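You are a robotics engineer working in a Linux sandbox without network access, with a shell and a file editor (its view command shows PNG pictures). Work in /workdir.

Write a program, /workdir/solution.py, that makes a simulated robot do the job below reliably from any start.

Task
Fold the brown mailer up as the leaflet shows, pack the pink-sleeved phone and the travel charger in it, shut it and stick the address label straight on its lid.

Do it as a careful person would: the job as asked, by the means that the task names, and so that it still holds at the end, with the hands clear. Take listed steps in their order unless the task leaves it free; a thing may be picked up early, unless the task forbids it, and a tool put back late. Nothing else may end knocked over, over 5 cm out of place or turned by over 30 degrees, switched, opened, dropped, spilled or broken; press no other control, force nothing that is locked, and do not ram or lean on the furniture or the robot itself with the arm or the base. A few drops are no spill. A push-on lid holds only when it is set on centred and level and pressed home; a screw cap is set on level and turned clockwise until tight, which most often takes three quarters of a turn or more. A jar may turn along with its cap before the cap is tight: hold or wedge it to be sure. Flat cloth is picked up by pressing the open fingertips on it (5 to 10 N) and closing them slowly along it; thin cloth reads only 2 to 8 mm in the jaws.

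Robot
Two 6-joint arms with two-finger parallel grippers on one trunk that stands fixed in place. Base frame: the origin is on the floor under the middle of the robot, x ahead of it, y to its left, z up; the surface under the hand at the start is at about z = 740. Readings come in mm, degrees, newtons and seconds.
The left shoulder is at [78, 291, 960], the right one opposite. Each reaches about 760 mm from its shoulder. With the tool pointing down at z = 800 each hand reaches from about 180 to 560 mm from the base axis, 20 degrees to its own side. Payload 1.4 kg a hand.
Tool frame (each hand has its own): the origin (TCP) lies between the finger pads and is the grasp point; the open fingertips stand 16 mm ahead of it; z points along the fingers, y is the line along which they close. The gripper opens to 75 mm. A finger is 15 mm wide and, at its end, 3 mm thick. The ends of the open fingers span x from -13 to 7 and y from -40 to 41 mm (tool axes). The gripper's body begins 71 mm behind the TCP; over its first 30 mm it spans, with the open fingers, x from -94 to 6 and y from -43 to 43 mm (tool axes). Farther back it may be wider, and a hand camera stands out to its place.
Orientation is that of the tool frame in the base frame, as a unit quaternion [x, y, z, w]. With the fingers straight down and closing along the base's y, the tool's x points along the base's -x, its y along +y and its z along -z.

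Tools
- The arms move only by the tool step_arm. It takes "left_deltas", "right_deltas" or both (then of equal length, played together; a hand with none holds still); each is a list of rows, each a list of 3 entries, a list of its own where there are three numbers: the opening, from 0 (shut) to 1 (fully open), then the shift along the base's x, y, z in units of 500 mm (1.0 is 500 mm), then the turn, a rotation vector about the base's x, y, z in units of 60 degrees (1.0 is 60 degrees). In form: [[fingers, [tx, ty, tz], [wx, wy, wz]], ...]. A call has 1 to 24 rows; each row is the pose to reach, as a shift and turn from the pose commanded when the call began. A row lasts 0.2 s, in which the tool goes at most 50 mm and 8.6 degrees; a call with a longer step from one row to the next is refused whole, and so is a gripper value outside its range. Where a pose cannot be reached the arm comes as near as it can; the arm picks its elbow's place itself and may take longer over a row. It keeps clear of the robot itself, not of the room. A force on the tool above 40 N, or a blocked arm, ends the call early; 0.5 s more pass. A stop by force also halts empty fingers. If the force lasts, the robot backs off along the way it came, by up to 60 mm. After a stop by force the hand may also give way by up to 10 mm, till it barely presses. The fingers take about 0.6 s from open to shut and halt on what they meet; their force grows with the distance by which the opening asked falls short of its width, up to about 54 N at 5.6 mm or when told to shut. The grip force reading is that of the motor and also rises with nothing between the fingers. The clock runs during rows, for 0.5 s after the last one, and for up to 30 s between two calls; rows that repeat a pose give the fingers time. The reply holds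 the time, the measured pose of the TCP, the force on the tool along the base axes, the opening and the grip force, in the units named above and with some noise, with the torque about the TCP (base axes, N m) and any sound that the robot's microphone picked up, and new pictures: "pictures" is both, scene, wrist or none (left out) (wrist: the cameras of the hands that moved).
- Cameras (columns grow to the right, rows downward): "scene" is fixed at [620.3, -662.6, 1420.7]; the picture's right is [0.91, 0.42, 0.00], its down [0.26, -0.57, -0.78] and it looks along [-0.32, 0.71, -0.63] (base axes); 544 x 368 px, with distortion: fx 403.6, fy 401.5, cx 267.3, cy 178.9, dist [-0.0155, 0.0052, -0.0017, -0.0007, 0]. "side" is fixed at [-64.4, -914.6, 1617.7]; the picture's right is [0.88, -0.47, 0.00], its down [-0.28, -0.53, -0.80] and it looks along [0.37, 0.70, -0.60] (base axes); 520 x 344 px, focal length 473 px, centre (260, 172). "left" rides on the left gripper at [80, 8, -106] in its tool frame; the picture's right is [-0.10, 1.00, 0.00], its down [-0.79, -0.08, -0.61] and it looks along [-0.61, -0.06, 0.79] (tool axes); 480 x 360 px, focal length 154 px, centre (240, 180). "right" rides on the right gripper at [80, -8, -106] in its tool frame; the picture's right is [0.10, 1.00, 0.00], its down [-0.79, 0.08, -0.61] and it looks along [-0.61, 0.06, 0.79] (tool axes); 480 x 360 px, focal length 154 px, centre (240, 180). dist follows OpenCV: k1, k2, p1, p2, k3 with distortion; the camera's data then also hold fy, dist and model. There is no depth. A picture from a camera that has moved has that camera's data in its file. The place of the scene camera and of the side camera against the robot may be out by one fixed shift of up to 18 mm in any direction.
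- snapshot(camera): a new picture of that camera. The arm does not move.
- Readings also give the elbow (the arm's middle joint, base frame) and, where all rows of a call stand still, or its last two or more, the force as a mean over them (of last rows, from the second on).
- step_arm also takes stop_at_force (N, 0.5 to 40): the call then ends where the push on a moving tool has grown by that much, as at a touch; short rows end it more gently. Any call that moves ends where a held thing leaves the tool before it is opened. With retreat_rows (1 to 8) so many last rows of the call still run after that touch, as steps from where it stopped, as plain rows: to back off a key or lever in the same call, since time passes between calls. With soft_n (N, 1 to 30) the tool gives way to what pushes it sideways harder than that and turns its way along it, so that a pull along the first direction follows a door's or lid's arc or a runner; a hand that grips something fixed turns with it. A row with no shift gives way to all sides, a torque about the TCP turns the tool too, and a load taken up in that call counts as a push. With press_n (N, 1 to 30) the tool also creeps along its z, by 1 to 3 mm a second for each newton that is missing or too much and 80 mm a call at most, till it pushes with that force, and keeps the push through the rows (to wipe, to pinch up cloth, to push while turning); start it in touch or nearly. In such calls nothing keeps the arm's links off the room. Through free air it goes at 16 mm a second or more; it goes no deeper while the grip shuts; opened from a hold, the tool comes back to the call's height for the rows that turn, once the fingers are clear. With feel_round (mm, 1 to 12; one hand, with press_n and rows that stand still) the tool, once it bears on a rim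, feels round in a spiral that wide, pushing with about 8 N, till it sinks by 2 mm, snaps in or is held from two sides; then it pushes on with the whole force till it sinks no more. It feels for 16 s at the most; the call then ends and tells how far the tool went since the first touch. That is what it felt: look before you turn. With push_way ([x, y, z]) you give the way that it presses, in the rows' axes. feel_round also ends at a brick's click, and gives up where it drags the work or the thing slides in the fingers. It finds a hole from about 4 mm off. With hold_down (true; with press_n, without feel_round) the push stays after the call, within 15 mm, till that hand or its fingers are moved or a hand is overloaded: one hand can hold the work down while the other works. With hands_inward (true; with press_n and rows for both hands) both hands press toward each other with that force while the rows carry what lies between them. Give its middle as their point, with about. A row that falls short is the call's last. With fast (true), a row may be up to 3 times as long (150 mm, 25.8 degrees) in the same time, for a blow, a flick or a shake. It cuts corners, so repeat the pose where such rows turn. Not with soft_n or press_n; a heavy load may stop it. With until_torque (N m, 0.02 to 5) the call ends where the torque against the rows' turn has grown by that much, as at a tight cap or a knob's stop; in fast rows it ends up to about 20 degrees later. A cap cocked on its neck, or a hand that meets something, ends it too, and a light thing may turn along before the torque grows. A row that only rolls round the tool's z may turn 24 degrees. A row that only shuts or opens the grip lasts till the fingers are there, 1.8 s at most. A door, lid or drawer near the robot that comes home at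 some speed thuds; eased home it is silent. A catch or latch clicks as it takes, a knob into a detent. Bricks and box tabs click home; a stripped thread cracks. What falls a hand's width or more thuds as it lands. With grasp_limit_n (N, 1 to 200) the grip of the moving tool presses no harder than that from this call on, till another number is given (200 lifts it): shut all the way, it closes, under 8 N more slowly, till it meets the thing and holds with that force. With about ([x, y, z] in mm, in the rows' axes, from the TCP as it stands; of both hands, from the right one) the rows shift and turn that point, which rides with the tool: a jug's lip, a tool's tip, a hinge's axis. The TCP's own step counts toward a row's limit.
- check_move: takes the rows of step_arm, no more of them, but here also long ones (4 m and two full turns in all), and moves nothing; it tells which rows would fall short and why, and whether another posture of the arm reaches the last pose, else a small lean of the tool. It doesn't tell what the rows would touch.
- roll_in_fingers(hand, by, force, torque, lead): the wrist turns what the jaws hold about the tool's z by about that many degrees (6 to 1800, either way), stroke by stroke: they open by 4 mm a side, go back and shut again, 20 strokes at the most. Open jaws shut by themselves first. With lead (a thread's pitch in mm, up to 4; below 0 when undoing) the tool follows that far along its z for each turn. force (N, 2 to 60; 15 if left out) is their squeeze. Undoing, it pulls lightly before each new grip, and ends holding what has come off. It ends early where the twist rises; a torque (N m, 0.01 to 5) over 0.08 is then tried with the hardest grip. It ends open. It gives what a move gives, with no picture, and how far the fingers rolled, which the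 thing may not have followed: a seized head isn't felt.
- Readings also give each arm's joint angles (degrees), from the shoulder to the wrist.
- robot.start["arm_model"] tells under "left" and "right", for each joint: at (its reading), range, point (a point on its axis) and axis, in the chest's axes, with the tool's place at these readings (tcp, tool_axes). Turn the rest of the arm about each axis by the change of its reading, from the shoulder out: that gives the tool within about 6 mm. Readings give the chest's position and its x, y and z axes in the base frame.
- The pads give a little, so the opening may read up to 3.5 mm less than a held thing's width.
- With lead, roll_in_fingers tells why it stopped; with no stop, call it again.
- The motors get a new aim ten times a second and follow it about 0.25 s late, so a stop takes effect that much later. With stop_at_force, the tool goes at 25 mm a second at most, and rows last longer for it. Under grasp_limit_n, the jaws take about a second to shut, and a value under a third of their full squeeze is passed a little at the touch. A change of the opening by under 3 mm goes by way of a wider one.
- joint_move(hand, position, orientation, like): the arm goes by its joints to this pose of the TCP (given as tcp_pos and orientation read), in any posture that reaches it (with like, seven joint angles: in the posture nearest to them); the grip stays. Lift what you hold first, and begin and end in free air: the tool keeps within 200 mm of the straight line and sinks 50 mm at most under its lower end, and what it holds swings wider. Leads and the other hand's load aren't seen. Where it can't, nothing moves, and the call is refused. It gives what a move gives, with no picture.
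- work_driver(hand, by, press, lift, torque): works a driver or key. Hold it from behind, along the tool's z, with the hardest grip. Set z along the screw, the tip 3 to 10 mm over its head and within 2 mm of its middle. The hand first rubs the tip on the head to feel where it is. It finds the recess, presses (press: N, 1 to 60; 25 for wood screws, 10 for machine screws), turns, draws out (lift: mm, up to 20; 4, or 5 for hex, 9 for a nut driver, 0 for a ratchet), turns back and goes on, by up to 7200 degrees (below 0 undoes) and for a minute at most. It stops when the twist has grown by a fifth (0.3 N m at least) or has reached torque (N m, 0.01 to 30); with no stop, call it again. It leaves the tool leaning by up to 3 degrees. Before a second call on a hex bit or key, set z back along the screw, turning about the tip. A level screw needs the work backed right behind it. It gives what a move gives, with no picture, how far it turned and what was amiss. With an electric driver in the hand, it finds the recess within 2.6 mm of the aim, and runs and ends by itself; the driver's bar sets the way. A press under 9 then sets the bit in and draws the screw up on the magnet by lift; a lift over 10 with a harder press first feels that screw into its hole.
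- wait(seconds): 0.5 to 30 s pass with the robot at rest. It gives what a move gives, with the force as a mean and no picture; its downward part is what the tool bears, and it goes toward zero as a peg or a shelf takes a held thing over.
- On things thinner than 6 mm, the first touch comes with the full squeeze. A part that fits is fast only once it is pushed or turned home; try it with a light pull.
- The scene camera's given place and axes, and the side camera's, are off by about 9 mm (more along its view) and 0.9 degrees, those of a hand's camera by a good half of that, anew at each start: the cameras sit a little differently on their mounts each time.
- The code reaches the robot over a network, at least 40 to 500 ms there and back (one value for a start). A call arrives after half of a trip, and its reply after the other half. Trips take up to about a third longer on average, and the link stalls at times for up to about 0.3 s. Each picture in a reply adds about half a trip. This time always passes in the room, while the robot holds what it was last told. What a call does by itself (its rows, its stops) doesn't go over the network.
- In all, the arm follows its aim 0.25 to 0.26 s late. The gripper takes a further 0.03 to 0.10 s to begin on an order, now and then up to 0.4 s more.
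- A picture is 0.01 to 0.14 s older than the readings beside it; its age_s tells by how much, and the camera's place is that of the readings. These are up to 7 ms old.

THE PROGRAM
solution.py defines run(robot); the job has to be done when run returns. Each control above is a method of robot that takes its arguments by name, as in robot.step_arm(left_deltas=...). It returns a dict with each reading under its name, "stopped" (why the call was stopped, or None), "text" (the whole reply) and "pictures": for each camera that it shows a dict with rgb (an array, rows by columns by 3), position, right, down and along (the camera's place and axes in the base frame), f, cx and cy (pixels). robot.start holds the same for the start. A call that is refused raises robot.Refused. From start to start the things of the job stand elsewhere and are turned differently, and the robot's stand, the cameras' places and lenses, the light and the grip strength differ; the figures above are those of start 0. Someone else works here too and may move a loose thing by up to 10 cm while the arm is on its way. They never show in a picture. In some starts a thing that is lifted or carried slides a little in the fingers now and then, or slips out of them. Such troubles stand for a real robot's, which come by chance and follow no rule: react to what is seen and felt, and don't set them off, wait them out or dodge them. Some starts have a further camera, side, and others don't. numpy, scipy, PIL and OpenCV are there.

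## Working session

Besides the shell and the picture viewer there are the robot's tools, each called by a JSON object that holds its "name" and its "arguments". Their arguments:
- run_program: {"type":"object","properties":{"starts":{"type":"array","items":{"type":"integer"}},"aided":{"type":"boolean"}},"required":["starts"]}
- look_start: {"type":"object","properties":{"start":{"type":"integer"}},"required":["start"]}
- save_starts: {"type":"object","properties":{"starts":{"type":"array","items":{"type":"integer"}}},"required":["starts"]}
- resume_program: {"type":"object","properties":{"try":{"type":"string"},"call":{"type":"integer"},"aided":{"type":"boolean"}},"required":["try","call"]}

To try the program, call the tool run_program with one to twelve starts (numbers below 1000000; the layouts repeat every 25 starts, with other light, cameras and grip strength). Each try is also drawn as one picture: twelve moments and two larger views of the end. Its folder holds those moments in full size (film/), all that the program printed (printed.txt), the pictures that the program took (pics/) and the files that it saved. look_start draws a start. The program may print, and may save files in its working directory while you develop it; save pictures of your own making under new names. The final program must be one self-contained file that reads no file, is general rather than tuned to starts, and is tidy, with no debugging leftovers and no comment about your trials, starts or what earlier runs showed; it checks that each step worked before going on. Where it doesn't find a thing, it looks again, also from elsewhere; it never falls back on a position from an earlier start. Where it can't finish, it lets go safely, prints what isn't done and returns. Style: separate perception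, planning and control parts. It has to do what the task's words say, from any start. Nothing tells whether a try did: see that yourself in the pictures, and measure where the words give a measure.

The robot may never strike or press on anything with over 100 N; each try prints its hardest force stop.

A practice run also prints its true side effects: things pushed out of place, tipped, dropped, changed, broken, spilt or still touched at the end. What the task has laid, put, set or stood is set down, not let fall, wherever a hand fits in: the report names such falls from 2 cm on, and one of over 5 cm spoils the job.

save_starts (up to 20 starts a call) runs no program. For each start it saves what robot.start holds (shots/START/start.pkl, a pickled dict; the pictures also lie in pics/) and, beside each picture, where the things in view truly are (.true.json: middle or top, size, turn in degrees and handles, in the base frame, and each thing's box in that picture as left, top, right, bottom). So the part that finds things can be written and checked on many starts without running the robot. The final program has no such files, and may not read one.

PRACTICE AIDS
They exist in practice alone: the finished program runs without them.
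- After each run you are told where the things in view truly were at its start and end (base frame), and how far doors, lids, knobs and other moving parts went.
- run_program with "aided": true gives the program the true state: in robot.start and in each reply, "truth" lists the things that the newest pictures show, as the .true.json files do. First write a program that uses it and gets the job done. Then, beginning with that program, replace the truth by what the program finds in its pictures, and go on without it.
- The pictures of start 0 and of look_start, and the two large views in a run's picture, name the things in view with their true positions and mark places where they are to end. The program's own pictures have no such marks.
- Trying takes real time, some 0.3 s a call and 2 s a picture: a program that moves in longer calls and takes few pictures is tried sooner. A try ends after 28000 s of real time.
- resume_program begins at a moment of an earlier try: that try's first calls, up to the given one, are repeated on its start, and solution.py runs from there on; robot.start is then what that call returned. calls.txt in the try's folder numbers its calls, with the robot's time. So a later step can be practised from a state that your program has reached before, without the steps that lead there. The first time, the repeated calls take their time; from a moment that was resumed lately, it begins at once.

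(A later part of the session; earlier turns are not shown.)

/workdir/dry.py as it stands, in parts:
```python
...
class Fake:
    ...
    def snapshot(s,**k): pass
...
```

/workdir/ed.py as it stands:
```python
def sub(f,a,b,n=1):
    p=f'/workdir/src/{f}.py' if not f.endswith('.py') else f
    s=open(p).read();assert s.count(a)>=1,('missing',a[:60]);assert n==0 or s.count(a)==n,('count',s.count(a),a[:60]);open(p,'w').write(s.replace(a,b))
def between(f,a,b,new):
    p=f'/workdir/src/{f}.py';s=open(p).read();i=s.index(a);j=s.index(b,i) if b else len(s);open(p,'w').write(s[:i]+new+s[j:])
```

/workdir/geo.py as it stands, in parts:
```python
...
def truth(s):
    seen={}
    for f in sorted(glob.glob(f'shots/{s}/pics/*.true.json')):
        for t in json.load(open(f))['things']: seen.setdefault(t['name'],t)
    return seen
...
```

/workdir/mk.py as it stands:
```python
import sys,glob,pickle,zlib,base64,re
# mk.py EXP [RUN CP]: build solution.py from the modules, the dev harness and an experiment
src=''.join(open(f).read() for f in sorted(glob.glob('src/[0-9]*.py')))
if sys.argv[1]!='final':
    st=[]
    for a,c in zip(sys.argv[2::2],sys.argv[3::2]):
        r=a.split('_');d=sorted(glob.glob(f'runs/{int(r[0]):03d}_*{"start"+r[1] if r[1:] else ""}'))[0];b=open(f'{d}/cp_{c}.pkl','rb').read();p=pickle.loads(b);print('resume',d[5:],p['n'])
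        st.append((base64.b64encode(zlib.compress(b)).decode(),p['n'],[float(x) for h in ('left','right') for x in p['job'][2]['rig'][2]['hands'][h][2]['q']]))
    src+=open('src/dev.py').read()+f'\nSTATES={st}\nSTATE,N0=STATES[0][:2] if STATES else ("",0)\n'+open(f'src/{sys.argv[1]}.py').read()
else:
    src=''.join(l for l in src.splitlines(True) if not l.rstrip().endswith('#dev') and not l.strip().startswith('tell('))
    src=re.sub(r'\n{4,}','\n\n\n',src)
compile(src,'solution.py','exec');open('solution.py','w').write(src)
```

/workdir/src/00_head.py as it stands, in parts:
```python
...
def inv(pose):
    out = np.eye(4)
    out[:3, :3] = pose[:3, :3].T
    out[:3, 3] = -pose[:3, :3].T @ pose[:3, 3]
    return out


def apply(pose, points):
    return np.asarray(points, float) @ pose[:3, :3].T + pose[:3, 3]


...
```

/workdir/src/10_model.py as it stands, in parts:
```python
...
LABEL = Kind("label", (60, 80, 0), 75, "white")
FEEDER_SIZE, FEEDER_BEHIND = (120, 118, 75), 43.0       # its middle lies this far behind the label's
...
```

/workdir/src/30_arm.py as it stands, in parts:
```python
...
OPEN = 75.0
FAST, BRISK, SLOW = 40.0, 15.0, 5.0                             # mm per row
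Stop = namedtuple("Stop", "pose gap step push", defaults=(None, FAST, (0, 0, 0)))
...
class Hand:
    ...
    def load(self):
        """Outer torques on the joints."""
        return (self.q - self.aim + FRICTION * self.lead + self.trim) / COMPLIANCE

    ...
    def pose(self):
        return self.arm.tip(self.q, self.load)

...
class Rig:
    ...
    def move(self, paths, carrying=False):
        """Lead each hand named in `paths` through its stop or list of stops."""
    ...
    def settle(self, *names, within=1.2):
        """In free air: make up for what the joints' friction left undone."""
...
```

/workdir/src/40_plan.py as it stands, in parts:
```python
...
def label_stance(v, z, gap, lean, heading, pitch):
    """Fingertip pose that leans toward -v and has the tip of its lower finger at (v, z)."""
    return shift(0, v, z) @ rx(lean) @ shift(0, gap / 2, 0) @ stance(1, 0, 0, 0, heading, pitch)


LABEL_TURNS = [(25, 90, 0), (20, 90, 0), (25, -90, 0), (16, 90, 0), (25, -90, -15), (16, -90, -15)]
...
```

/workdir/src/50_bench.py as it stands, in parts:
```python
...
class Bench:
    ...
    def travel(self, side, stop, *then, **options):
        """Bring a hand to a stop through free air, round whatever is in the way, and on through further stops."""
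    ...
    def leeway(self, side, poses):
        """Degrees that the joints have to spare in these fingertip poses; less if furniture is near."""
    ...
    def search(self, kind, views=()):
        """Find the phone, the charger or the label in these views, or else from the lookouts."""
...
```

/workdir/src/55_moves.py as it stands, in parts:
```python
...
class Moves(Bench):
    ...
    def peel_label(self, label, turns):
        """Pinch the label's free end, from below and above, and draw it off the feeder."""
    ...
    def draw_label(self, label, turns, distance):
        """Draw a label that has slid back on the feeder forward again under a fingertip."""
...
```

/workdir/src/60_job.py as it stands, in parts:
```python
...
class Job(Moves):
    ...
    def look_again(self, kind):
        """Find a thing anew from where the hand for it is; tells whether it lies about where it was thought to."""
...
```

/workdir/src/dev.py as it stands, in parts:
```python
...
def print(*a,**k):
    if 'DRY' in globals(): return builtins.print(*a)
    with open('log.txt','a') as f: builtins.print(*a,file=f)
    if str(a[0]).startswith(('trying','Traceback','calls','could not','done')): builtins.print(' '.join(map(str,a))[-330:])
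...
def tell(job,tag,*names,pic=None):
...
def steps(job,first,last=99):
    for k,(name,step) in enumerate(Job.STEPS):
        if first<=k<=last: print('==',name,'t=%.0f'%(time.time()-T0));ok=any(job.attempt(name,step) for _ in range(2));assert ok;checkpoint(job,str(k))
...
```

{"name": "run_program", "arguments": {"starts": [45,1,0], "aided": true}}

```text
start 45: the program ran to its end; ended at 153 s after 64 calls; force stops 0; side effects: post label is still touched; picture: runs/083_start45/film.png
truly, at the start (base frame, mm): brown mailer middle [459.0, -73.0, 741.0], turned -74.0 degrees; pink-sleeved phone middle [631.0, 177.0, 748.0], turned 47.0 degrees; brown mailer inside top [463.0, -72.0, 743.0], turned -74.0 degrees; travel charger middle [497.0, 285.0, 749.0], turned -159.0 degrees; address label middle [415.0, -404.0, 815.0], turned -89.0 degrees; brown mailer left inner wall middle [406.0, 111.0, 741.0], turned to 0.0 degrees (shut 90.0, open 0.0); brown mailer left front ear middle [345.0, 19.0, 741.0], turned to -0.0 degrees (shut 90.0, open 0.0); brown mailer left wall top middle [415.0, 81.0, 741.0], turned to 0.0 degrees (shut 90.0, open 0.0); brown mailer left outer wall middle [424.0, 50.0, 741.0], turned to -0.0 degrees (shut 90.0, open 0.0); brown mailer front wall middle [378.0, -96.0, 741.0], turned to 0.0 degrees (shut 90.0, open 0.0); brown mailer right front ear middle [412.0, -211.0, 741.0], turned to -0.0 degrees (shut 90.0, open 0.0); brown mailer left back ear middle [507.0, 66.0, 741.0], turned to 0.0 degrees (shut 90.0, open 0.0); brown mailer right outer wall middle [495.0, -195.0, 741.0], turned to -0.0 degrees (shut 90.0, open 0.0); brown mailer right wall top middle [504.0, -226.0, 741.0], turned to 0.0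 degrees (shut 90.0, open 0.0); brown mailer right inner wall middle [513.0, -257.0, 741.0], turned to 0.0 degrees (shut 90.0, open 0.0); brown mailer back wall middle [542.0, -49.0, 741.0], turned to -0.0 degrees (shut 90.0, open 0.0)
truly, at the end (base frame, mm): brown mailer middle [459.0, -73.0, 741.0], turned -74.0 degrees; pink-sleeved phone middle [631.0, 177.0, 748.0], turned 47.0 degrees; brown mailer inside top [463.0, -72.0, 743.0], turned -74.0 degrees; travel charger middle [497.0, 285.0, 749.0], turned -159.0 degrees; address label middle [422.0, -405.0, 883.0], turned -90.0 degrees; label feeder middle [458.0, -404.0, 777.0], turned -89.0 degrees; brown mailer right inner wall middle [513.0, -257.0, 741.0], turned to 0.0 degrees (shut 90.0, open 0.0); brown mailer right front ear middle [412.0, -211.0, 741.0], turned to -0.0 degrees (shut 90.0, open 0.0); brown mailer right wall top middle [504.0, -226.0, 741.0], turned to 0.0 degrees (shut 90.0, open 0.0); brown mailer left inner wall middle [406.0, 111.0, 741.0], turned to 0.0 degrees (shut 90.0, open 0.0); brown mailer right outer wall middle [495.0, -195.0, 741.0], turned to -0.0 degrees (shut 90.0, open 0.0); brown mailer left wall top middle [415.0, 81.0, 741.0], turned to 0.0 degrees (shut 90.0, open 0.0); brown mailer left outer wall middle [424.0, 50.0, 741.0], turned to -0.0 degrees (shut 90.0, open 0.0); brown mailer left front ear middle [345.0, 19.0, 741.0], turned to -0.0 degrees (shut 90.0, open 0.0); pink polishing cloth middle [690.0, -494.0, 758.0]; brown mailer right back ear middle [574.0, -164.0, 741.0], turned to 0.0 degrees (shut 90.0, open 0.0)
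truly, parts that move: brown mailer left inner wall turns from 90 (shut) to 0 (open) degrees: 0 at the start, 0 to 0 on the way, 0 at the end; brown mailer left front ear turns from 90 (shut) to 0 (open) degrees: -0 at the start, -0 to -0 on the way, -0 at the end; brown mailer left wall top turns from 90 (shut) to 0 (open) degrees: 0 at the start, 0 to 0 on the way, 0 at the end; brown mailer left outer wall turns from 90 (shut) to 0 (open) degrees: -0 at the start, -0 to -0 on the way, -0 at the end; brown mailer front wall turns from 90 (shut) to 0 (open) degrees: 0 at the start, 0 to 0 on the way, 0 at the end; brown mailer right front ear turns from 90 (shut) to 0 (open) degrees: -0 at the start, -0 to -0 on the way, -0 at the end; brown mailer left back ear turns from 90 (shut) to 0 (open) degrees: 0 at the start, 0 to 0 on the way, 0 at the end; brown mailer right outer wall turns from 90 (shut) to 0 (open) degrees: -0 at the start, -0 to -0 on the way, -0 at the end
(25, 90, 0)
start [415.0, -404.0, 815.0] -89.0 0 [814.0, 816.0] g 75.1 0.0 F [ 0.1  0.1 -0.6]
on [415.0, -404.0, 815.0] -89.0 0 [814.0, 816.0] g 0.0 41.8 F [ 0.5 -0.2 -2.3]
pushed [415.0, -404.0, 815.0] -89.0 0 [814.0, 816.0] g 0.0 41.9 F [ 2.6 -0.2 -3.7]
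off [415.0, -404.0, 815.0] -89.0 0 [814.0, 816.0] g 0.0 41.4 F [-0.1  0.1 -0.3]
slid 0.6747880399449855
peeled [422.0, -405.0, 883.0] -90.0 67 [846.0, 920.0] g 0.3 55.1 F [-0.3 -0.   0.4]
calls 64 real 118

start 1: the program ran to its end; ended at 159 s after 81 calls; force stops 0; side effects: post label is still touched; picture: runs/083_start1/film.png
truly, at the start (base frame, mm): brown mailer middle [433.0, -201.0, 741.0], turned -59.0 degrees; pink-sleeved phone middle [493.0, 304.0, 748.0], turned 91.0 degrees; brown mailer inside top [436.0, -199.0, 743.0], turned -59.0 degrees; travel charger middle [511.0, 95.0, 749.0], turned 175.0 degrees; address label middle [301.0, -481.0, 815.0], turned -80.0 degrees; brown mailer front wall middle [360.0, -246.0, 741.0], turned to 0.0 degrees (shut 90.0, open 0.0); brown mailer left front ear middle [299.0, -143.0, 741.0], turned to -0.0 degrees (shut 90.0, open 0.0); brown mailer right front ear middle [423.0, -347.0, 741.0], turned to -0.0 degrees (shut 90.0, open 0.0); label feeder middle [343.0, -474.0, 777.0], turned -80.0 degrees; brown mailer left outer wall middle [366.0, -92.0, 741.0], turned to -0.0 degrees (shut 90.0, open 0.0); brown mailer left wall top middle [350.0, -65.0, 741.0], turned to 0.0 degrees (shut 90.0, open 0.0); brown mailer right outer wall middle [499.0, -310.0, 741.0], turned to -0.0 degrees (shut 90.0, open 0.0); brown mailer left inner wall middle [333.0, -37.0, 741.0], turned to 0.0 degrees (shut 90.0, open 0.0); brown mailer right wall top middle [516.0, -338.0, 741.0], turned to 0.0 degrees (shut 90.0, open 0.0); brown mailer back wall middle [506.0, -157.0, 741.0], turned to -0.0 degrees (shut 90.0, open 0.0); yellow screen cloth middle [584.0, 321.0, 760.0]
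truly, at the end (base frame, mm): brown mailer middle [433.0, -201.0, 741.0], turned -59.0 degrees; pink-sleeved phone middle [493.0, 304.0, 748.0], turned 91.0 degrees; brown mailer inside top [436.0, -199.0, 743.0], turned -59.0 degrees; travel charger middle [511.0, 95.0, 749.0], turned 175.0 degrees; address label middle [309.0, -481.0, 878.0], turned -81.0 degrees; label feeder middle [343.0, -474.0, 777.0], turned -80.0 degrees; brown mailer right front ear middle [423.0, -347.0, 741.0], turned to -0.0 degrees (shut 90.0, open 0.0); brown mailer front wall middle [360.0, -246.0, 741.0], turned to 0.0 degrees (shut 90.0, open 0.0); brown mailer right wall top middle [516.0, -338.0, 741.0], turned to 0.0 degrees (shut 90.0, open 0.0); brown mailer right inner wall middle [532.0, -365.0, 741.0], turned to 0.0 degrees (shut 90.0, open 0.0); brown mailer right outer wall middle [499.0, -310.0, 741.0], turned to -0.0 degrees (shut 90.0, open 0.0); pink polishing cloth middle [590.0, -544.0, 758.0]; brown mailer left inner wall middle [333.0, -37.0, 741.0], turned to 0.0 degrees (shut 90.0, open 0.0); yellow screen cloth middle [584.0, 321.0, 760.0]; brown mailer left wall top middle [350.0, -65.0, 741.0], turned to 0.0 degrees (shut 90.0, open 0.0); brown mailer left back ear middle [442.0, -55.0, 741.0], turned to 0.0 degrees (shut 90.0, open 0.0)
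truly, parts that move: brown mailer front wall turns from 90 (shut) to 0 (open) degrees: 0 at the start, 0 to 0 on the way, 0 at the end; brown mailer left front ear turns from 90 (shut) to 0 (open) degrees: -0 at the start, -0 to -0 on the way, -0 at the end; brown mailer right front ear turns from 90 (shut) to 0 (open) degrees: -0 at the start, -0 to -0 on the way, -0 at the end; brown mailer left outer wall turns from 90 (shut) to 0 (open) degrees: -0 at the start, -0 to -0 on the way, -0 at the end; brown mailer left wall top turns from 90 (shut) to 0 (open) degrees: 0 at the start, 0 to 0 on the way, 0 at the end; brown mailer right outer wall turns from 90 (shut) to 0 (open) degrees: -0 at the start, -0 to -0 on the way, -0 at the end; brown mailer left inner wall turns from 90 (shut) to 0 (open) degrees: 0 at the start, 0 to 0 on the way, 0 at the end; brown mailer right wall top turns from 90 (shut) to 0 (open) degrees: 0 at the start, 0 to 0 on the way, 0 at the end
(25, -90, 0)
start [301.0, -481.0, 815.0] -80.0 0 [814.0, 816.0] g 75.0 0.1 F [-0.   0.1  0.7]
on [301.0, -481.0, 815.0] -80.0 0 [814.0, 816.0] g 0.1 39.8 F [ 0.  0. -2.]
pushed [301.0, -481.0, 815.0] -80.0 0 [814.0, 816.0] g 0.1 40.0 F [ 1.8  0.3 -1.9]
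off [301.0, -481.0, 815.0] -80.0 0 [814.0, 816.0] g 0.1 40.0 F [0.3 0.3 0.4]
slid 0.5032731193889219
peeled [309.0, -481.0, 878.0] -81.0 67 [841.0, 915.0] g 0.1 52.6 F [-0.1 -0.   0.3]
calls 81 real 146

start 0: the program ran to its end; ended at 139 s after 75 calls; force stops 0; side effects: post label is still touched; picture: runs/083_start0/film.png
truly, at the start (base frame, mm): brown mailer middle [465.0, 80.0, 741.0], turned 96.0 degrees; pink-sleeved phone middle [312.0, 358.0, 748.0], turned 101.0 degrees; brown mailer inside top [461.0, 80.0, 743.0], turned 96.0 degrees; travel charger middle [215.0, 243.0, 749.0], turned 48.0 degrees; address label middle [313.0, -327.0, 815.0], turned -85.0 degrees; brown mailer left lid wing middle [308.0, -46.0, 741.0], turned to 0.0 degrees (shut 90.0, open 0.0); brown mailer tuck flap middle [217.0, 53.0, 741.0], turned to -0.0 degrees (shut 90.0, open 0.0); brown mailer lid middle [297.0, 62.0, 741.0], turned to -0.0 degrees (shut 90.0, open 0.0); brown mailer left back ear middle [395.0, -48.0, 741.0], turned to 0.0 degrees (shut 90.0, open 0.0); brown mailer back wall middle [380.0, 71.0, 741.0], turned to -0.0 degrees (shut 90.0, open 0.0); brown mailer right lid wing middle [284.0, 170.0, 741.0], turned to 0.0 degrees (shut 90.0, open 0.0); brown mailer right back ear middle [369.0, 190.0, 741.0], turned to 0.0 degrees (shut 90.0, open 0.0); brown mailer left outer wall middle [479.0, -46.0, 741.0], turned to -0.0 degrees (shut 90.0, open 0.0); brown mailer left wall top middle [483.0, -79.0, 741.0], turned to 0.0 degrees (shut 90.0, open 0.0); brown mailer left inner wall middle [486.0, -110.0, 741.0], turned to 0.0 degrees (shut 90.0, open 0.0); brown mailer right outer wall middle [452.0, 207.0, 741.0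], turned to -0.0 degrees (shut 90.0, open 0.0)
truly, at the end (base frame, mm): brown mailer middle [465.0, 80.0, 741.0], turned 96.0 degrees; pink-sleeved phone middle [312.0, 358.0, 748.0], turned 101.0 degrees; brown mailer inside top [461.0, 80.0, 743.0], turned 96.0 degrees; travel charger middle [215.0, 243.0, 749.0], turned 48.0 degrees; address label middle [323.0, -325.0, 875.0], turned -84.0 degrees; label feeder middle [356.0, -323.0, 777.0], turned -85.0 degrees; pink polishing cloth middle [540.0, -394.0, 758.0]; brown mailer right inner wall middle [445.0, 271.0, 741.0], turned to 0.0 degrees (shut 90.0, open 0.0); brown mailer right back ear middle [369.0, 190.0, 741.0], turned to 0.0 degrees (shut 90.0, open 0.0); brown mailer right lid wing middle [284.0, 170.0, 741.0], turned to 0.0 degrees (shut 90.0, open 0.0); brown mailer right wall top middle [448.0, 239.0, 741.0], turned to 0.0 degrees (shut 90.0, open 0.0); brown mailer left lid wing middle [308.0, -46.0, 741.0], turned to 0.0 degrees (shut 90.0, open 0.0); brown mailer right outer wall middle [452.0, 207.0, 741.0], turned to -0.0 degrees (shut 90.0, open 0.0); brown mailer left inner wall middle [486.0, -110.0, 741.0], turned to 0.0 degrees (shut 90.0, open 0.0); brown mailer left back ear middle [395.0, -48.0, 741.0], turned to 0.0 degrees (shut 90.0, open 0.0); brown mailer left wall top middle [483.0, -79.0, 741.0], turned to 0.0 degrees (shut 90.0, open 0.0)
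truly, parts that move: brown mailer left lid wing turns from 90 (shut) to 0 (open) degrees: 0 at the start, 0 to 0 on the way, 0 at the end; brown mailer tuck flap turns from 90 (shut) to 0 (open) degrees: -0 at the start, -0 to -0 on the way, -0 at the end; brown mailer lid turns from 90 (shut) to 0 (open) degrees: -0 at the start, -0 to -0 on the way, -0 at the end; brown mailer left back ear turns from 90 (shut) to 0 (open) degrees: 0 at the start, 0 to 0 on the way, 0 at the end; brown mailer back wall turns from 90 (shut) to 0 (open) degrees: -0 at the start, -0 to -0 on the way, -0 at the end; brown mailer right lid wing turns from 90 (shut) to 0 (open) degrees: 0 at the start, 0 to 0 on the way, 0 at the end; brown mailer right back ear turns from 90 (shut) to 0 (open) degrees: 0 at the start, 0 to 0 on the way, 0 at the end; brown mailer left outer wall turns from 90 (shut) to 0 (open) degrees: -0 at the start, -0 to -0 on the way, -0 at the end
(25, 90, 0)
start [313.0, -327.0, 815.0] -85.0 0 [814.0, 816.0] g 75.1 0.2 F [-0.4 -0.1  1.1]
on [313.0, -327.0, 815.0] -85.0 0 [814.0, 816.0] g 0.0 37.8 F [ 0.8 -0.8 -5.5]
pushed [313.0, -327.0, 815.0] -85.0 0 [814.0, 816.0] g 0.0 38.0 F [ 4.5 -1.3 -9.3]
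off [313.0, -327.0, 815.0] -85.0 0 [814.0, 816.0] g 0.0 37.7 F [ 0.  -0.2 -1.7]
slid 0.07053415230990367
peeled [323.0, -325.0, 875.0] -84.0 67 [838.0, 912.0] g 0.3 53.9 F [-0.1 -0.2 -0.3]
calls 75 real 127
```

```bash
cd /workdir && cat > src/x40.py <<'E'
def experiment(job,r):
    steps(job,0,0)
    def L(tag):
        t=r.truth['address label'];builtins.print(tag,t['centre'],t['yaw'],t['tilt'],t['foot_top_z'],'g',job.rig['right'].gap,job.rig['right'].grip, 'F',job.rig['right'].force)
    label=job.search(LABEL)
    def reach(turns): return job.leeway(1, [label.pose @ label_stance(v, z, 50, *turns) for v, z in ((-58, 40), (-41, -9), (0, 85))])
    turns = next((turns for turns in LABEL_TURNS if reach(turns) > 7), max(LABEL_TURNS, key=reach))
    builtins.print(turns);L('start')
    job.travel(1, Stop(label.pose @ label_stance(-58, 40, 50, *turns), 50));job.look_again(LABEL);label=job.things[LABEL]
    def stop(v, z, gap, step=2):
        return Stop(label.pose @ label_stance(v, z, gap, *turns), gap, step)
    job.rig.move({"right": stop(-41, -9, 50, BRISK)})
    job.rig.settle("right")
    for p in [(-34, -11, 50), (-29, -8, 50), (-26, -2, 50), (-23, 4, 50), (-20, 9, 50),(-12,9,50),(-4,9,50)]:
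        job.rig.move({"right":stop(*p)});L(str(p))
        if p[0] in(-26,-20): r.snapshot(camera='scene');r.snapshot(camera='right')
    job.rig.move({"right":stop(-30,9,50)});L('back')
    job.rig.move({"right":stop(-40,40,50,BRISK)});L('up')
    for k in range(2):
        label=job.search(LABEL);slid=apply(inv(job.feeder),label.pose[:3,3])[1]+FEEDER_BEHIND;builtins.print('slid',slid)
        if slid<5: break
        job.draw_label(label,turns,slid);L('drawn')
    job.travel(1, Stop(label.pose @ label_stance(-58, 40, 50, *turns), 50));job.look_again(LABEL);label=job.things[LABEL]
    if slid<12:
        job.peel_label(label,turns);r.snapshot(camera='right');r.snapshot(camera='scene');L('peeled')
E
python3 mk.py x40
```

```text
(no output)
```

{"name": "run_program", "arguments": {"starts": [45,0], "aided": true}}

```text
start 45: the program ran to its end; ended at 164 s after 76 calls; force stops 0; side effects: none; picture: runs/084_start45/film.png
truly, at the start (base frame, mm): brown mailer middle [459.0, -73.0, 741.0], turned -74.0 degrees; pink-sleeved phone middle [631.0, 177.0, 748.0], turned 47.0 degrees; brown mailer inside top [463.0, -72.0, 743.0], turned -74.0 degrees; travel charger middle [497.0, 285.0, 749.0], turned -159.0 degrees; address label middle [415.0, -404.0, 815.0], turned -89.0 degrees; brown mailer left inner wall middle [406.0, 111.0, 741.0], turned to 0.0 degrees (shut 90.0, open 0.0); brown mailer left front ear middle [345.0, 19.0, 741.0], turned to -0.0 degrees (shut 90.0, open 0.0); brown mailer left wall top middle [415.0, 81.0, 741.0], turned to 0.0 degrees (shut 90.0, open 0.0); brown mailer left outer wall middle [424.0, 50.0, 741.0], turned to -0.0 degrees (shut 90.0, open 0.0); brown mailer front wall middle [378.0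, -96.0, 741.0], turned to 0.0 degrees (shut 90.0, open 0.0); brown mailer right front ear middle [412.0, -211.0, 741.0], turned to -0.0 degrees (shut 90.0, open 0.0); brown mailer left back ear middle [507.0, 66.0, 741.0], turned to 0.0 degrees (shut 90.0, open 0.0); brown mailer right outer wall middle [495.0, -195.0, 741.0], turned to -0.0 degrees (shut 90.0, open 0.0); brown mailer right wall top middle [504.0, -226.0, 741.0], turned to 0.0 degrees (shut 90.0, open 0.0); brown mailer right inner wall middle [513.0, -257.0, 741.0], turned to 0.0 degrees (shut 90.0, open 0.0); brown mailer back wall middle [542.0, -49.0, 741.0], turned to -0.0 degrees (shut 90.0, open 0.0)
truly, at the end (base frame, mm): brown mailer middle [459.0, -73.0, 741.0], turned -74.0 degrees; pink-sleeved phone middle [631.0, 177.0, 748.0], turned 47.0 degrees; brown mailer inside top [463.0, -72.0, 743.0], turned -74.0 degrees; travel charger middle [497.0, 285.0, 749.0], turned -159.0 degrees; address label middle [449.0, -405.0, 815.0], turned -90.0 degrees; label feeder middle [458.0, -404.0, 777.0], turned -89.0 degrees; brown mailer right inner wall middle [513.0, -257.0, 741.0], turned to 0.0 degrees (shut 90.0, open 0.0); brown mailer right front ear middle [412.0, -211.0, 741.0], turned to -0.0 degrees (shut 90.0, open 0.0); brown mailer right wall top middle [504.0, -226.0, 741.0], turned to 0.0 degrees (shut 90.0, open 0.0); brown mailer left inner wall middle [406.0, 111.0, 741.0], turned to 0.0 degrees (shut 90.0, open 0.0); brown mailer right outer wall middle [495.0, -195.0, 741.0], turned to -0.0 degrees (shut 90.0, open 0.0); brown mailer left wall top middle [415.0, 81.0, 741.0], turned to 0.0 degrees (shut 90.0, open 0.0); brown mailer left outer wall middle [424.0, 50.0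, 741.0], turned to -0.0 degrees (shut 90.0, open 0.0); brown mailer left front ear middle [345.0, 19.0, 741.0], turned to -0.0 degrees (shut 90.0, open 0.0); pink polishing cloth middle [690.0, -494.0, 758.0]; brown mailer right back ear middle [574.0, -164.0, 741.0], turned to 0.0 degrees (shut 90.0, open 0.0)
truly, parts that move: brown mailer left inner wall turns from 90 (shut) to 0 (open) degrees: 0 at the start, 0 to 0 on the way, 0 at the end; brown mailer left front ear turns from 90 (shut) to 0 (open) degrees: -0 at the start, -0 to -0 on the way, -0 at the end; brown mailer left wall top turns from 90 (shut) to 0 (open) degrees: 0 at the start, 0 to 0 on the way, 0 at the end; brown mailer left outer wall turns from 90 (shut) to 0 (open) degrees: -0 at the start, -0 to -0 on the way, -0 at the end; brown mailer front wall turns from 90 (shut) to 0 (open) degrees: 0 at the start, 0 to 0 on the way, 0 at the end; brown mailer right front ear turns from 90 (shut) to 0 (open) degrees: -0 at the start, -0 to -0 on the way, -0 at the end; brown mailer left back ear turns from 90 (shut) to 0 (open) degrees: 0 at the start, 0 to 0 on the way, 0 at the end; brown mailer right outer wall turns from 90 (shut) to 0 (open) degrees: -0 at the start, -0 to -0 on the way, -0 at the end
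(25, 90, 0)
start [415.0, -404.0, 815.0] -89.0 0 [814.0, 816.0] g 75.1 0.0 F [ 0.1  0.1 -0.5]
(-34, -11, 50) [415.0, -404.0, 815.0] -89.0 0 [814.0, 816.0] g 50.3 0.1 F [ 0.3 -0.4 -0.4]
(-29, -8, 50) [415.0, -404.0, 815.0] -89.0 0 [814.0, 816.0] g 50.2 0.1 F [0.  0.  1.2]
(-26, -2, 50) [417.0, -404.0, 822.0] -89.0 0 [815.0, 828.0] g 50.2 0.5 F [ 1.4 -0.4 -1.8]
(-23, 4, 50) [419.0, -404.0, 825.0] -89.0 0 [815.0, 835.0] g 50.0 0.1 F [ 1.3 -0.5 -1.5]
(-20, 9, 50) [422.0, -404.0, 827.0] -89.0 0 [815.0, 839.0] g 50.0 0.1 F [ 0.4 -0.1 -0.5]
(-12, 9, 50) [427.0, -404.0, 829.0] -89.0 0 [815.0, 842.0] g 50.0 0.1 F [ 1.4 -0.4 -1.8]
(-4, 9, 50) [428.0, -404.0, 827.0] -89.0 0 [815.0, 838.0] g 50.0 0.1 F [ 1.1 -0.3 -1.5]
back [418.0, -404.0, 824.0] -89.0 0 [815.0, 832.0] g 50.0 0.0 F [ 0.3 -0.3 -0.7]
up [415.0, -404.0, 815.0] -89.0 0 [815.0, 816.0] g 50.0 0.0 F [ 0.1 -0.1  0.1]
slid 0.38100927146052754
peeled [449.0, -405.0, 815.0] -90.0 0 [815.0, 815.0] g 0.1 42.4 F [ 0.1 -0.1 -0.6]
calls 76 real 120

start 0: the program ran to its end; ended at 143 s after 87 calls; force stops 0; side effects: post label is still touched; picture: runs/084_start0/film.png
truly, at the start (base frame, mm): brown mailer middle [465.0, 80.0, 741.0], turned 96.0 degrees; pink-sleeved phone middle [312.0, 358.0, 748.0], turned 101.0 degrees; brown mailer inside top [461.0, 80.0, 743.0], turned 96.0 degrees; travel charger middle [215.0, 243.0, 749.0], turned 48.0 degrees; address label middle [313.0, -327.0, 815.0], turned -85.0 degrees; brown mailer left lid wing middle [308.0, -46.0, 741.0], turned to 0.0 degrees (shut 90.0, open 0.0); brown mailer tuck flap middle [217.0, 53.0, 741.0], turned to -0.0 degrees (shut 90.0, open 0.0); brown mailer lid middle [297.0, 62.0, 741.0], turned to -0.0 degrees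 (shut 90.0, open 0.0); brown mailer left back ear middle [395.0, -48.0, 741.0], turned to 0.0 degrees (shut 90.0, open 0.0); brown mailer back wall middle [380.0, 71.0, 741.0], turned to -0.0 degrees (shut 90.0, open 0.0); brown mailer right lid wing middle [284.0, 170.0, 741.0], turned to 0.0 degrees (shut 90.0, open 0.0); brown mailer right back ear middle [369.0, 190.0, 741.0], turned to 0.0 degrees (shut 90.0, open 0.0); brown mailer left outer wall middle [479.0, -46.0, 741.0], turned to -0.0 degrees (shut 90.0, open 0.0); brown mailer left wall top middle [483.0, -79.0, 741.0], turned to 0.0 degrees (shut 90.0, open 0.0); brown mailer left inner wall middle [486.0, -110.0, 741.0], turned to 0.0 degrees (shut 90.0, open 0.0); brown mailer right outer wall middle [452.0, 207.0, 741.0], turned to -0.0 degrees (shut 90.0, open 0.0)
truly, at the end (base frame, mm): brown mailer middle [465.0, 80.0, 741.0], turned 96.0 degrees; pink-sleeved phone middle [312.0, 358.0, 748.0], turned 101.0 degrees; brown mailer inside top [461.0, 80.0, 743.0], turned 96.0 degrees; travel charger middle [215.0, 243.0, 749.0], turned 48.0 degrees; address label middle [324.0, -327.0, 878.0], turned -85.0 degrees; label feeder middle [356.0, -323.0, 777.0], turned -85.0 degrees; pink polishing cloth middle [540.0, -394.0, 758.0]; brown mailer right inner wall middle [445.0, 271.0, 741.0], turned to 0.0 degrees (shut 90.0, open 0.0); brown mailer right back ear middle [369.0, 190.0, 741.0], turned to 0.0 degrees (shut 90.0, open 0.0); brown mailer right lid wing middle [284.0, 170.0, 741.0], turned to 0.0 degrees (shut 90.0, open 0.0); brown mailer right wall top middle [448.0, 239.0, 741.0], turned to 0.0 degrees (shut 90.0, open 0.0); brown mailer right outer wall middle [452.0, 207.0,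 741.0], turned to -0.0 degrees (shut 90.0, open 0.0); brown mailer left inner wall middle [486.0, -110.0, 741.0], turned to 0.0 degrees (shut 90.0, open 0.0); brown mailer left lid wing middle [308.0, -46.0, 741.0], turned to 0.0 degrees (shut 90.0, open 0.0); brown mailer left back ear middle [395.0, -48.0, 741.0], turned to 0.0 degrees (shut 90.0, open 0.0); brown mailer left wall top middle [483.0, -79.0, 741.0], turned to 0.0 degrees (shut 90.0, open 0.0)
truly, parts that move: brown mailer left lid wing turns from 90 (shut) to 0 (open) degrees: 0 at the start, 0 to 0 on the way, 0 at the end; brown mailer tuck flap turns from 90 (shut) to 0 (open) degrees: -0 at the start, -0 to -0 on the way, -0 at the end; brown mailer lid turns from 90 (shut) to 0 (open) degrees: -0 at the start, -0 to -0 on the way, -0 at the end; brown mailer left back ear turns from 90 (shut) to 0 (open) degrees: 0 at the start, 0 to 0 on the way, 0 at the end; brown mailer back wall turns from 90 (shut) to 0 (open) degrees: -0 at the start, -0 to -0 on the way, -0 at the end; brown mailer right lid wing turns from 90 (shut) to 0 (open) degrees: 0 at the start, 0 to 0 on the way, 0 at the end; brown mailer right back ear turns from 90 (shut) to 0 (open) degrees: 0 at the start, 0 to 0 on the way, 0 at the end; brown mailer left outer wall turns from 90 (shut) to 0 (open) degrees: -0 at the start, -0 to -0 on the way, -0 at the end
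(25, 90, 0)
start [313.0, -327.0, 815.0] -85.0 0 [814.0, 816.0] g 75.1 0.0 F [-0.3 -0.1  0.9]
(-34, -11, 50) [313.0, -327.0, 815.0] -85.0 0 [814.0, 816.0] g 49.9 0.0 F [ 1.4 -0.4 -2.2]
(-29, -8, 50) [313.0, -327.0, 815.0] -85.0 0 [814.0, 816.0] g 49.9 0.3 F [ 0.8 -0.  -1. ]
(-26, -2, 50) [314.0, -327.0, 820.0] -85.0 0 [815.0, 826.0] g 49.9 0.4 F [ 2.3 -0.5 -3.2]
(-23, 4, 50) [315.0, -327.0, 824.0] -85.0 0 [815.0, 832.0] g 49.9 0.3 F [ 2.5 -0.8 -4.1]
(-20, 9, 50) [318.0, -327.0, 830.0] -85.0 25 [815.0, 845.0] g 49.9 0.0 F [ 1.6 -0.5 -2.9]
(-12, 9, 50) [323.0, -327.0, 830.0] -85.0 12 [815.0, 845.0] g 49.9 0.0 F [-0.   0.1 -0.4]
(-4, 9, 50) [329.0, -326.0, 828.0] -85.0 9 [815.0, 840.0] g 49.9 0.2 F [ 0.7 -0.  -1. ]
back [317.0, -327.0, 824.0] -85.0 14 [815.0, 832.0] g 49.9 0.1 F [ 0.1  0.  -0.1]
up [316.0, -327.0, 815.0] -85.0 0 [815.0, 816.0] g 49.9 0.0 F [ 1.  -0.6 -1.9]
slid 1.821273673064809
peeled [324.0, -327.0, 878.0] -85.0 67 [841.0, 915.0] g 0.5 53.5 F [ 0.3 -0.2 -0.9]
calls 87 real 129
```

```bash
cd /workdir && ls runs/084_start45/pics | grep png | tail -14 | tr '\n' ' '; python3 - <<'E'
import cv2,glob,json,numpy as np
fs=sorted(glob.glob('/workdir/runs/084_start45/pics/*.png'))[-11:]
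ims=[]
for f in fs:
    im=cv2.imread(f)
    if 'scene' in f: im=im[150:290,190:377]
    elif 'right' in f: im=im[60:270,100:380]
    else: continue
    im=cv2.resize(im,(400,300),interpolation=cv2.INTER_CUBIC);cv2.putText(im,f.split('/')[-1],(5,15),0,.5,(0,255,255),1);ims.append(im)
while len(ims)%4: ims.append(np.zeros_like(ims[0]))
cv2.imwrite('/workdir/v/a.png',np.vstack([np.hstack(ims[i:i+4]) for i in range(0,len(ims),4)]))
E
python3 - <<'E'
import pickle,numpy as np
L=pickle.load(open('/workdir/runs/084_start45/log.pkl','rb'))
for e in L[-12:]:
    o=e['o']
    print(e['n'],e['f'],e['tag'],np.round(o.get('right_tcp_pos',[]),1),o.get('right_finger_gap'),o.get('right_grip_force'),[ (t['centre'],t['tilt'],t['foot_top_z']) for t in o.get('truth') or [] if t['name']=='address label'])
E
```

```text
047_left.png 052_left.png 054_right.png 055_scene.png 057_right.png 060_right.png 069_scene.png 070_right.png 073_scene.png 074_right.png 082_right.png 085_right.png 093_right.png 095_scene.png 65 step_arm  [ 336.5 -209.2  994.7] 74.9 0.0 [([415.0, -404.0, 815.0], 0, [815.0, 816.0])]
66 snapshot  [] None None [([415.0, -404.0, 815.0], 0, [815.0, 816.0])]
67 step_arm  [ 376.2 -395.9  877.7] 49.9 0.0 [([415.0, -404.0, 815.0], 0, [815.0, 816.0])]
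68 snapshot  [] None None [([415.0, -404.0, 815.0], 0, [815.0, 816.0])]
69 step_arm  [ 391.1 -398.   825.9] 49.9 0.1 [([415.0, -404.0, 815.0], 0, [815.0, 816.0])]
70 step_arm  [ 394.3 -398.4  826.6] 49.9 0.0 [([415.0, -404.0, 815.0], 0, [815.0, 816.0])]
71 step_arm  [ 393.8 -398.2  827.1] 49.9 0.1 [([415.0, -404.0, 815.0], 0, [815.0, 816.0])]
72 step_arm  [ 410.6 -399.3  844.8] 39.5 0.2 [([449.0, -405.0, 815.0], 0, [815.0, 815.0])]
73 step_arm  [ 390.7 -397.7  834.4] 0.1 42.0 [([449.0, -405.0, 815.0], 0, [815.0, 815.0])]
74 step_arm shut [ 412.5 -398.7  913. ] 0.1 42.4 [([449.0, -405.0, 815.0], 0, [815.0, 815.0])]
75 snapshot shut [] None None [([449.0, -405.0, 815.0], 0, [815.0, 815.0])]
76 snapshot shut [] None None [([449.0, -405.0, 815.0], 0, [815.0, 815.0])]
```

View /workdir/v/a.png

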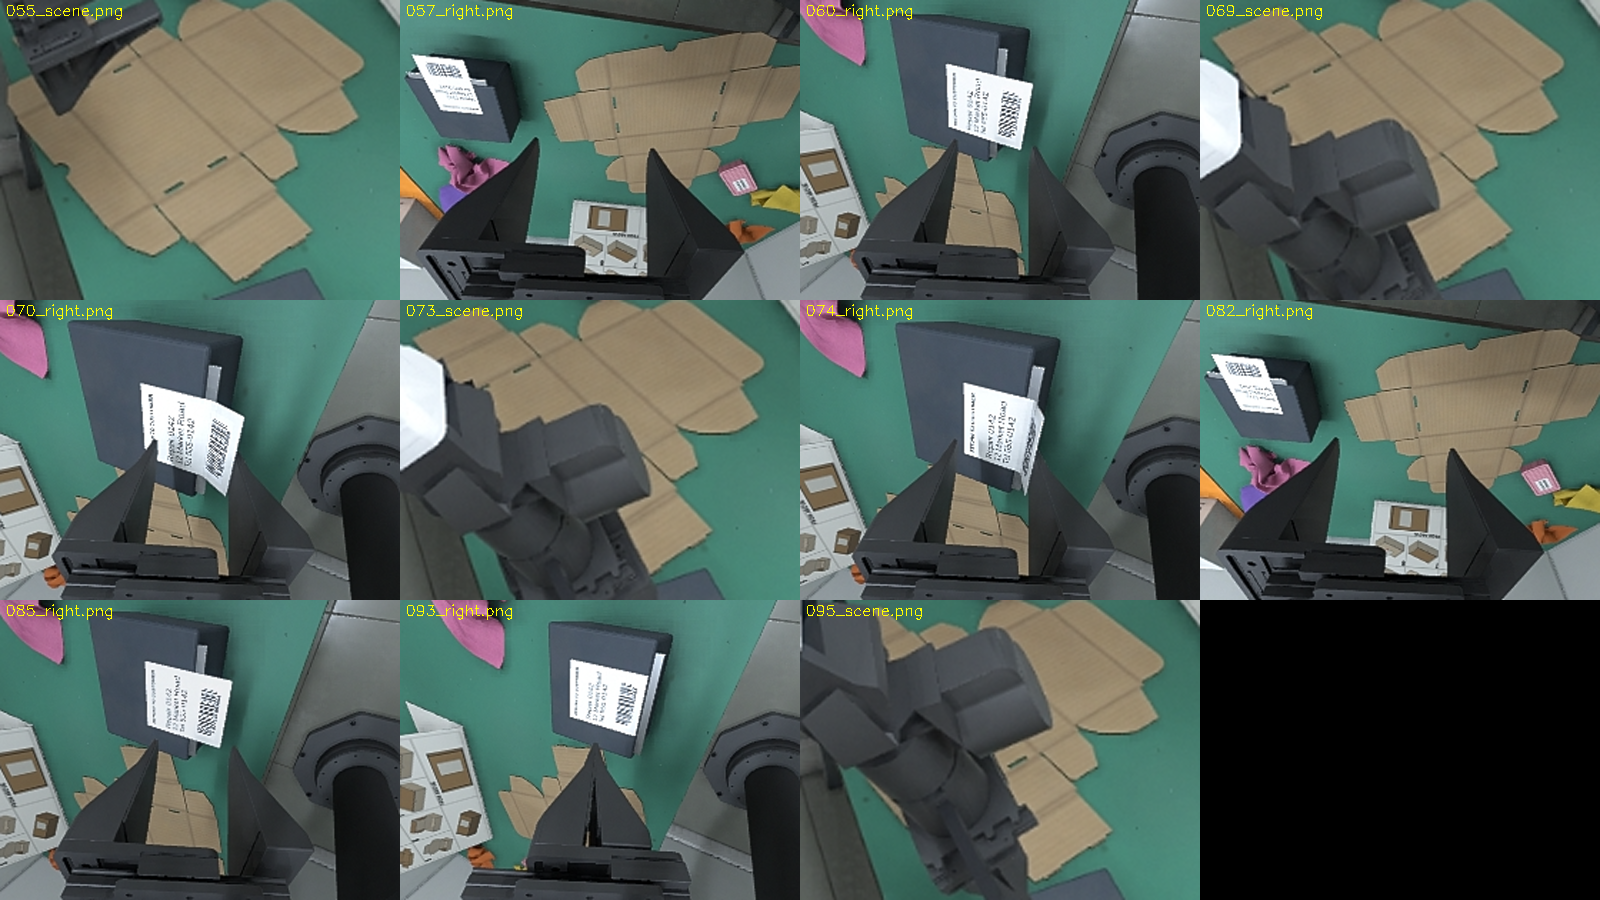

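```bash
cd /workdir && python3 - <<'E'
from ed import *
between('55_moves','''        self.rig.move({"right": stop(-41, -9, 50, BRISK)})''','''        tell(self, 'shut', 'right')''','''        self.rig.move({"right": stop(-47, -15, OPEN, BRISK)})
        self.rig.settle("right")
        self.rig.move({"right": [stop(-34, -16, OPEN, 3), stop(-31, -8, OPEN), stop(-28, 0, OPEN), stop(-24, 6, OPEN), stop(-20, 9, OPEN)]})
        tell(self, 'up', 'right')
        self.rig.move({"right": [stop(-20, 9, 40, 4), stop(-20, 9, 0), stop(-20, 9, 0)]})
''')
E
cat > src/x40.py <<'E'
def experiment(job,r):
    steps(job,0,0)
    def L(tag):
        t=r.truth['address label'];builtins.print(tag,np.array(t['centre'])-c0,t['yaw'],t['tilt'],t['foot_top_z'],'g',job.rig['right'].gap,job.rig['right'].grip, 'F',job.rig['right'].force)
    label=job.search(LABEL);c0=np.array(r.truth['address label']['centre'])
    def reach(turns): return job.leeway(1, [label.pose @ label_stance(v, z, 50, *turns) for v, z in ((-58, 40), (-41, -9), (0, 85))])
    turns = next((turns for turns in LABEL_TURNS if reach(turns) > 7), max(LABEL_TURNS, key=reach))
    builtins.print(turns)
    job.travel(1, Stop(label.pose @ label_stance(-58, 40, 50, *turns), 50));job.look_again(LABEL);label=job.things[LABEL]
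    def stop(v, z, gap=OPEN, step=2):
        return Stop(label.pose @ label_stance(v, z, gap, *turns), gap, step)
    job.rig.move({"right": stop(-47, -15, OPEN, BRISK)})
    job.rig.settle("right")
    for p in [(-34, -16), (-31, -8), (-28, 0), (-24, 6), (-20, 9)]:
        job.rig.move({"right":stop(*p)});L(str(p))
    r.snapshot(camera='right')
    job.rig.move({"right":stop(-47,0,OPEN,4)});L('back')
    for v in (-27,-23,-20):
        job.rig.move({"right":[stop(-45,-6,OPEN,4),stop(v,-6),stop(v+4,3),stop(-12,9)]});L('harsh')
        job.rig.move({"right":stop(-47,9,OPEN,4)});L('back')
        if np.linalg.norm(np.array(r.truth['address label']['centre'])-c0)>12: break
    job.rig.move({"right":stop(-40,40,50,BRISK)})
    for k in range(3):
        label=job.search(LABEL);slid=apply(inv(job.feeder),label.pose[:3,3])[1]+FEEDER_BEHIND;builtins.print('slid',slid)
        if slid<5 or k==2: break
        job.draw_label(label,turns,slid);L('drawn')
    job.travel(1, Stop(label.pose @ label_stance(-58, 40, 50, *turns), 50));job.look_again(LABEL);label=job.things[LABEL]
    if slid<12:
        job.peel_label(label,turns);r.snapshot(camera='right');L('peeled')
E
python3 mk.py x40
```

```text
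(no output)
```

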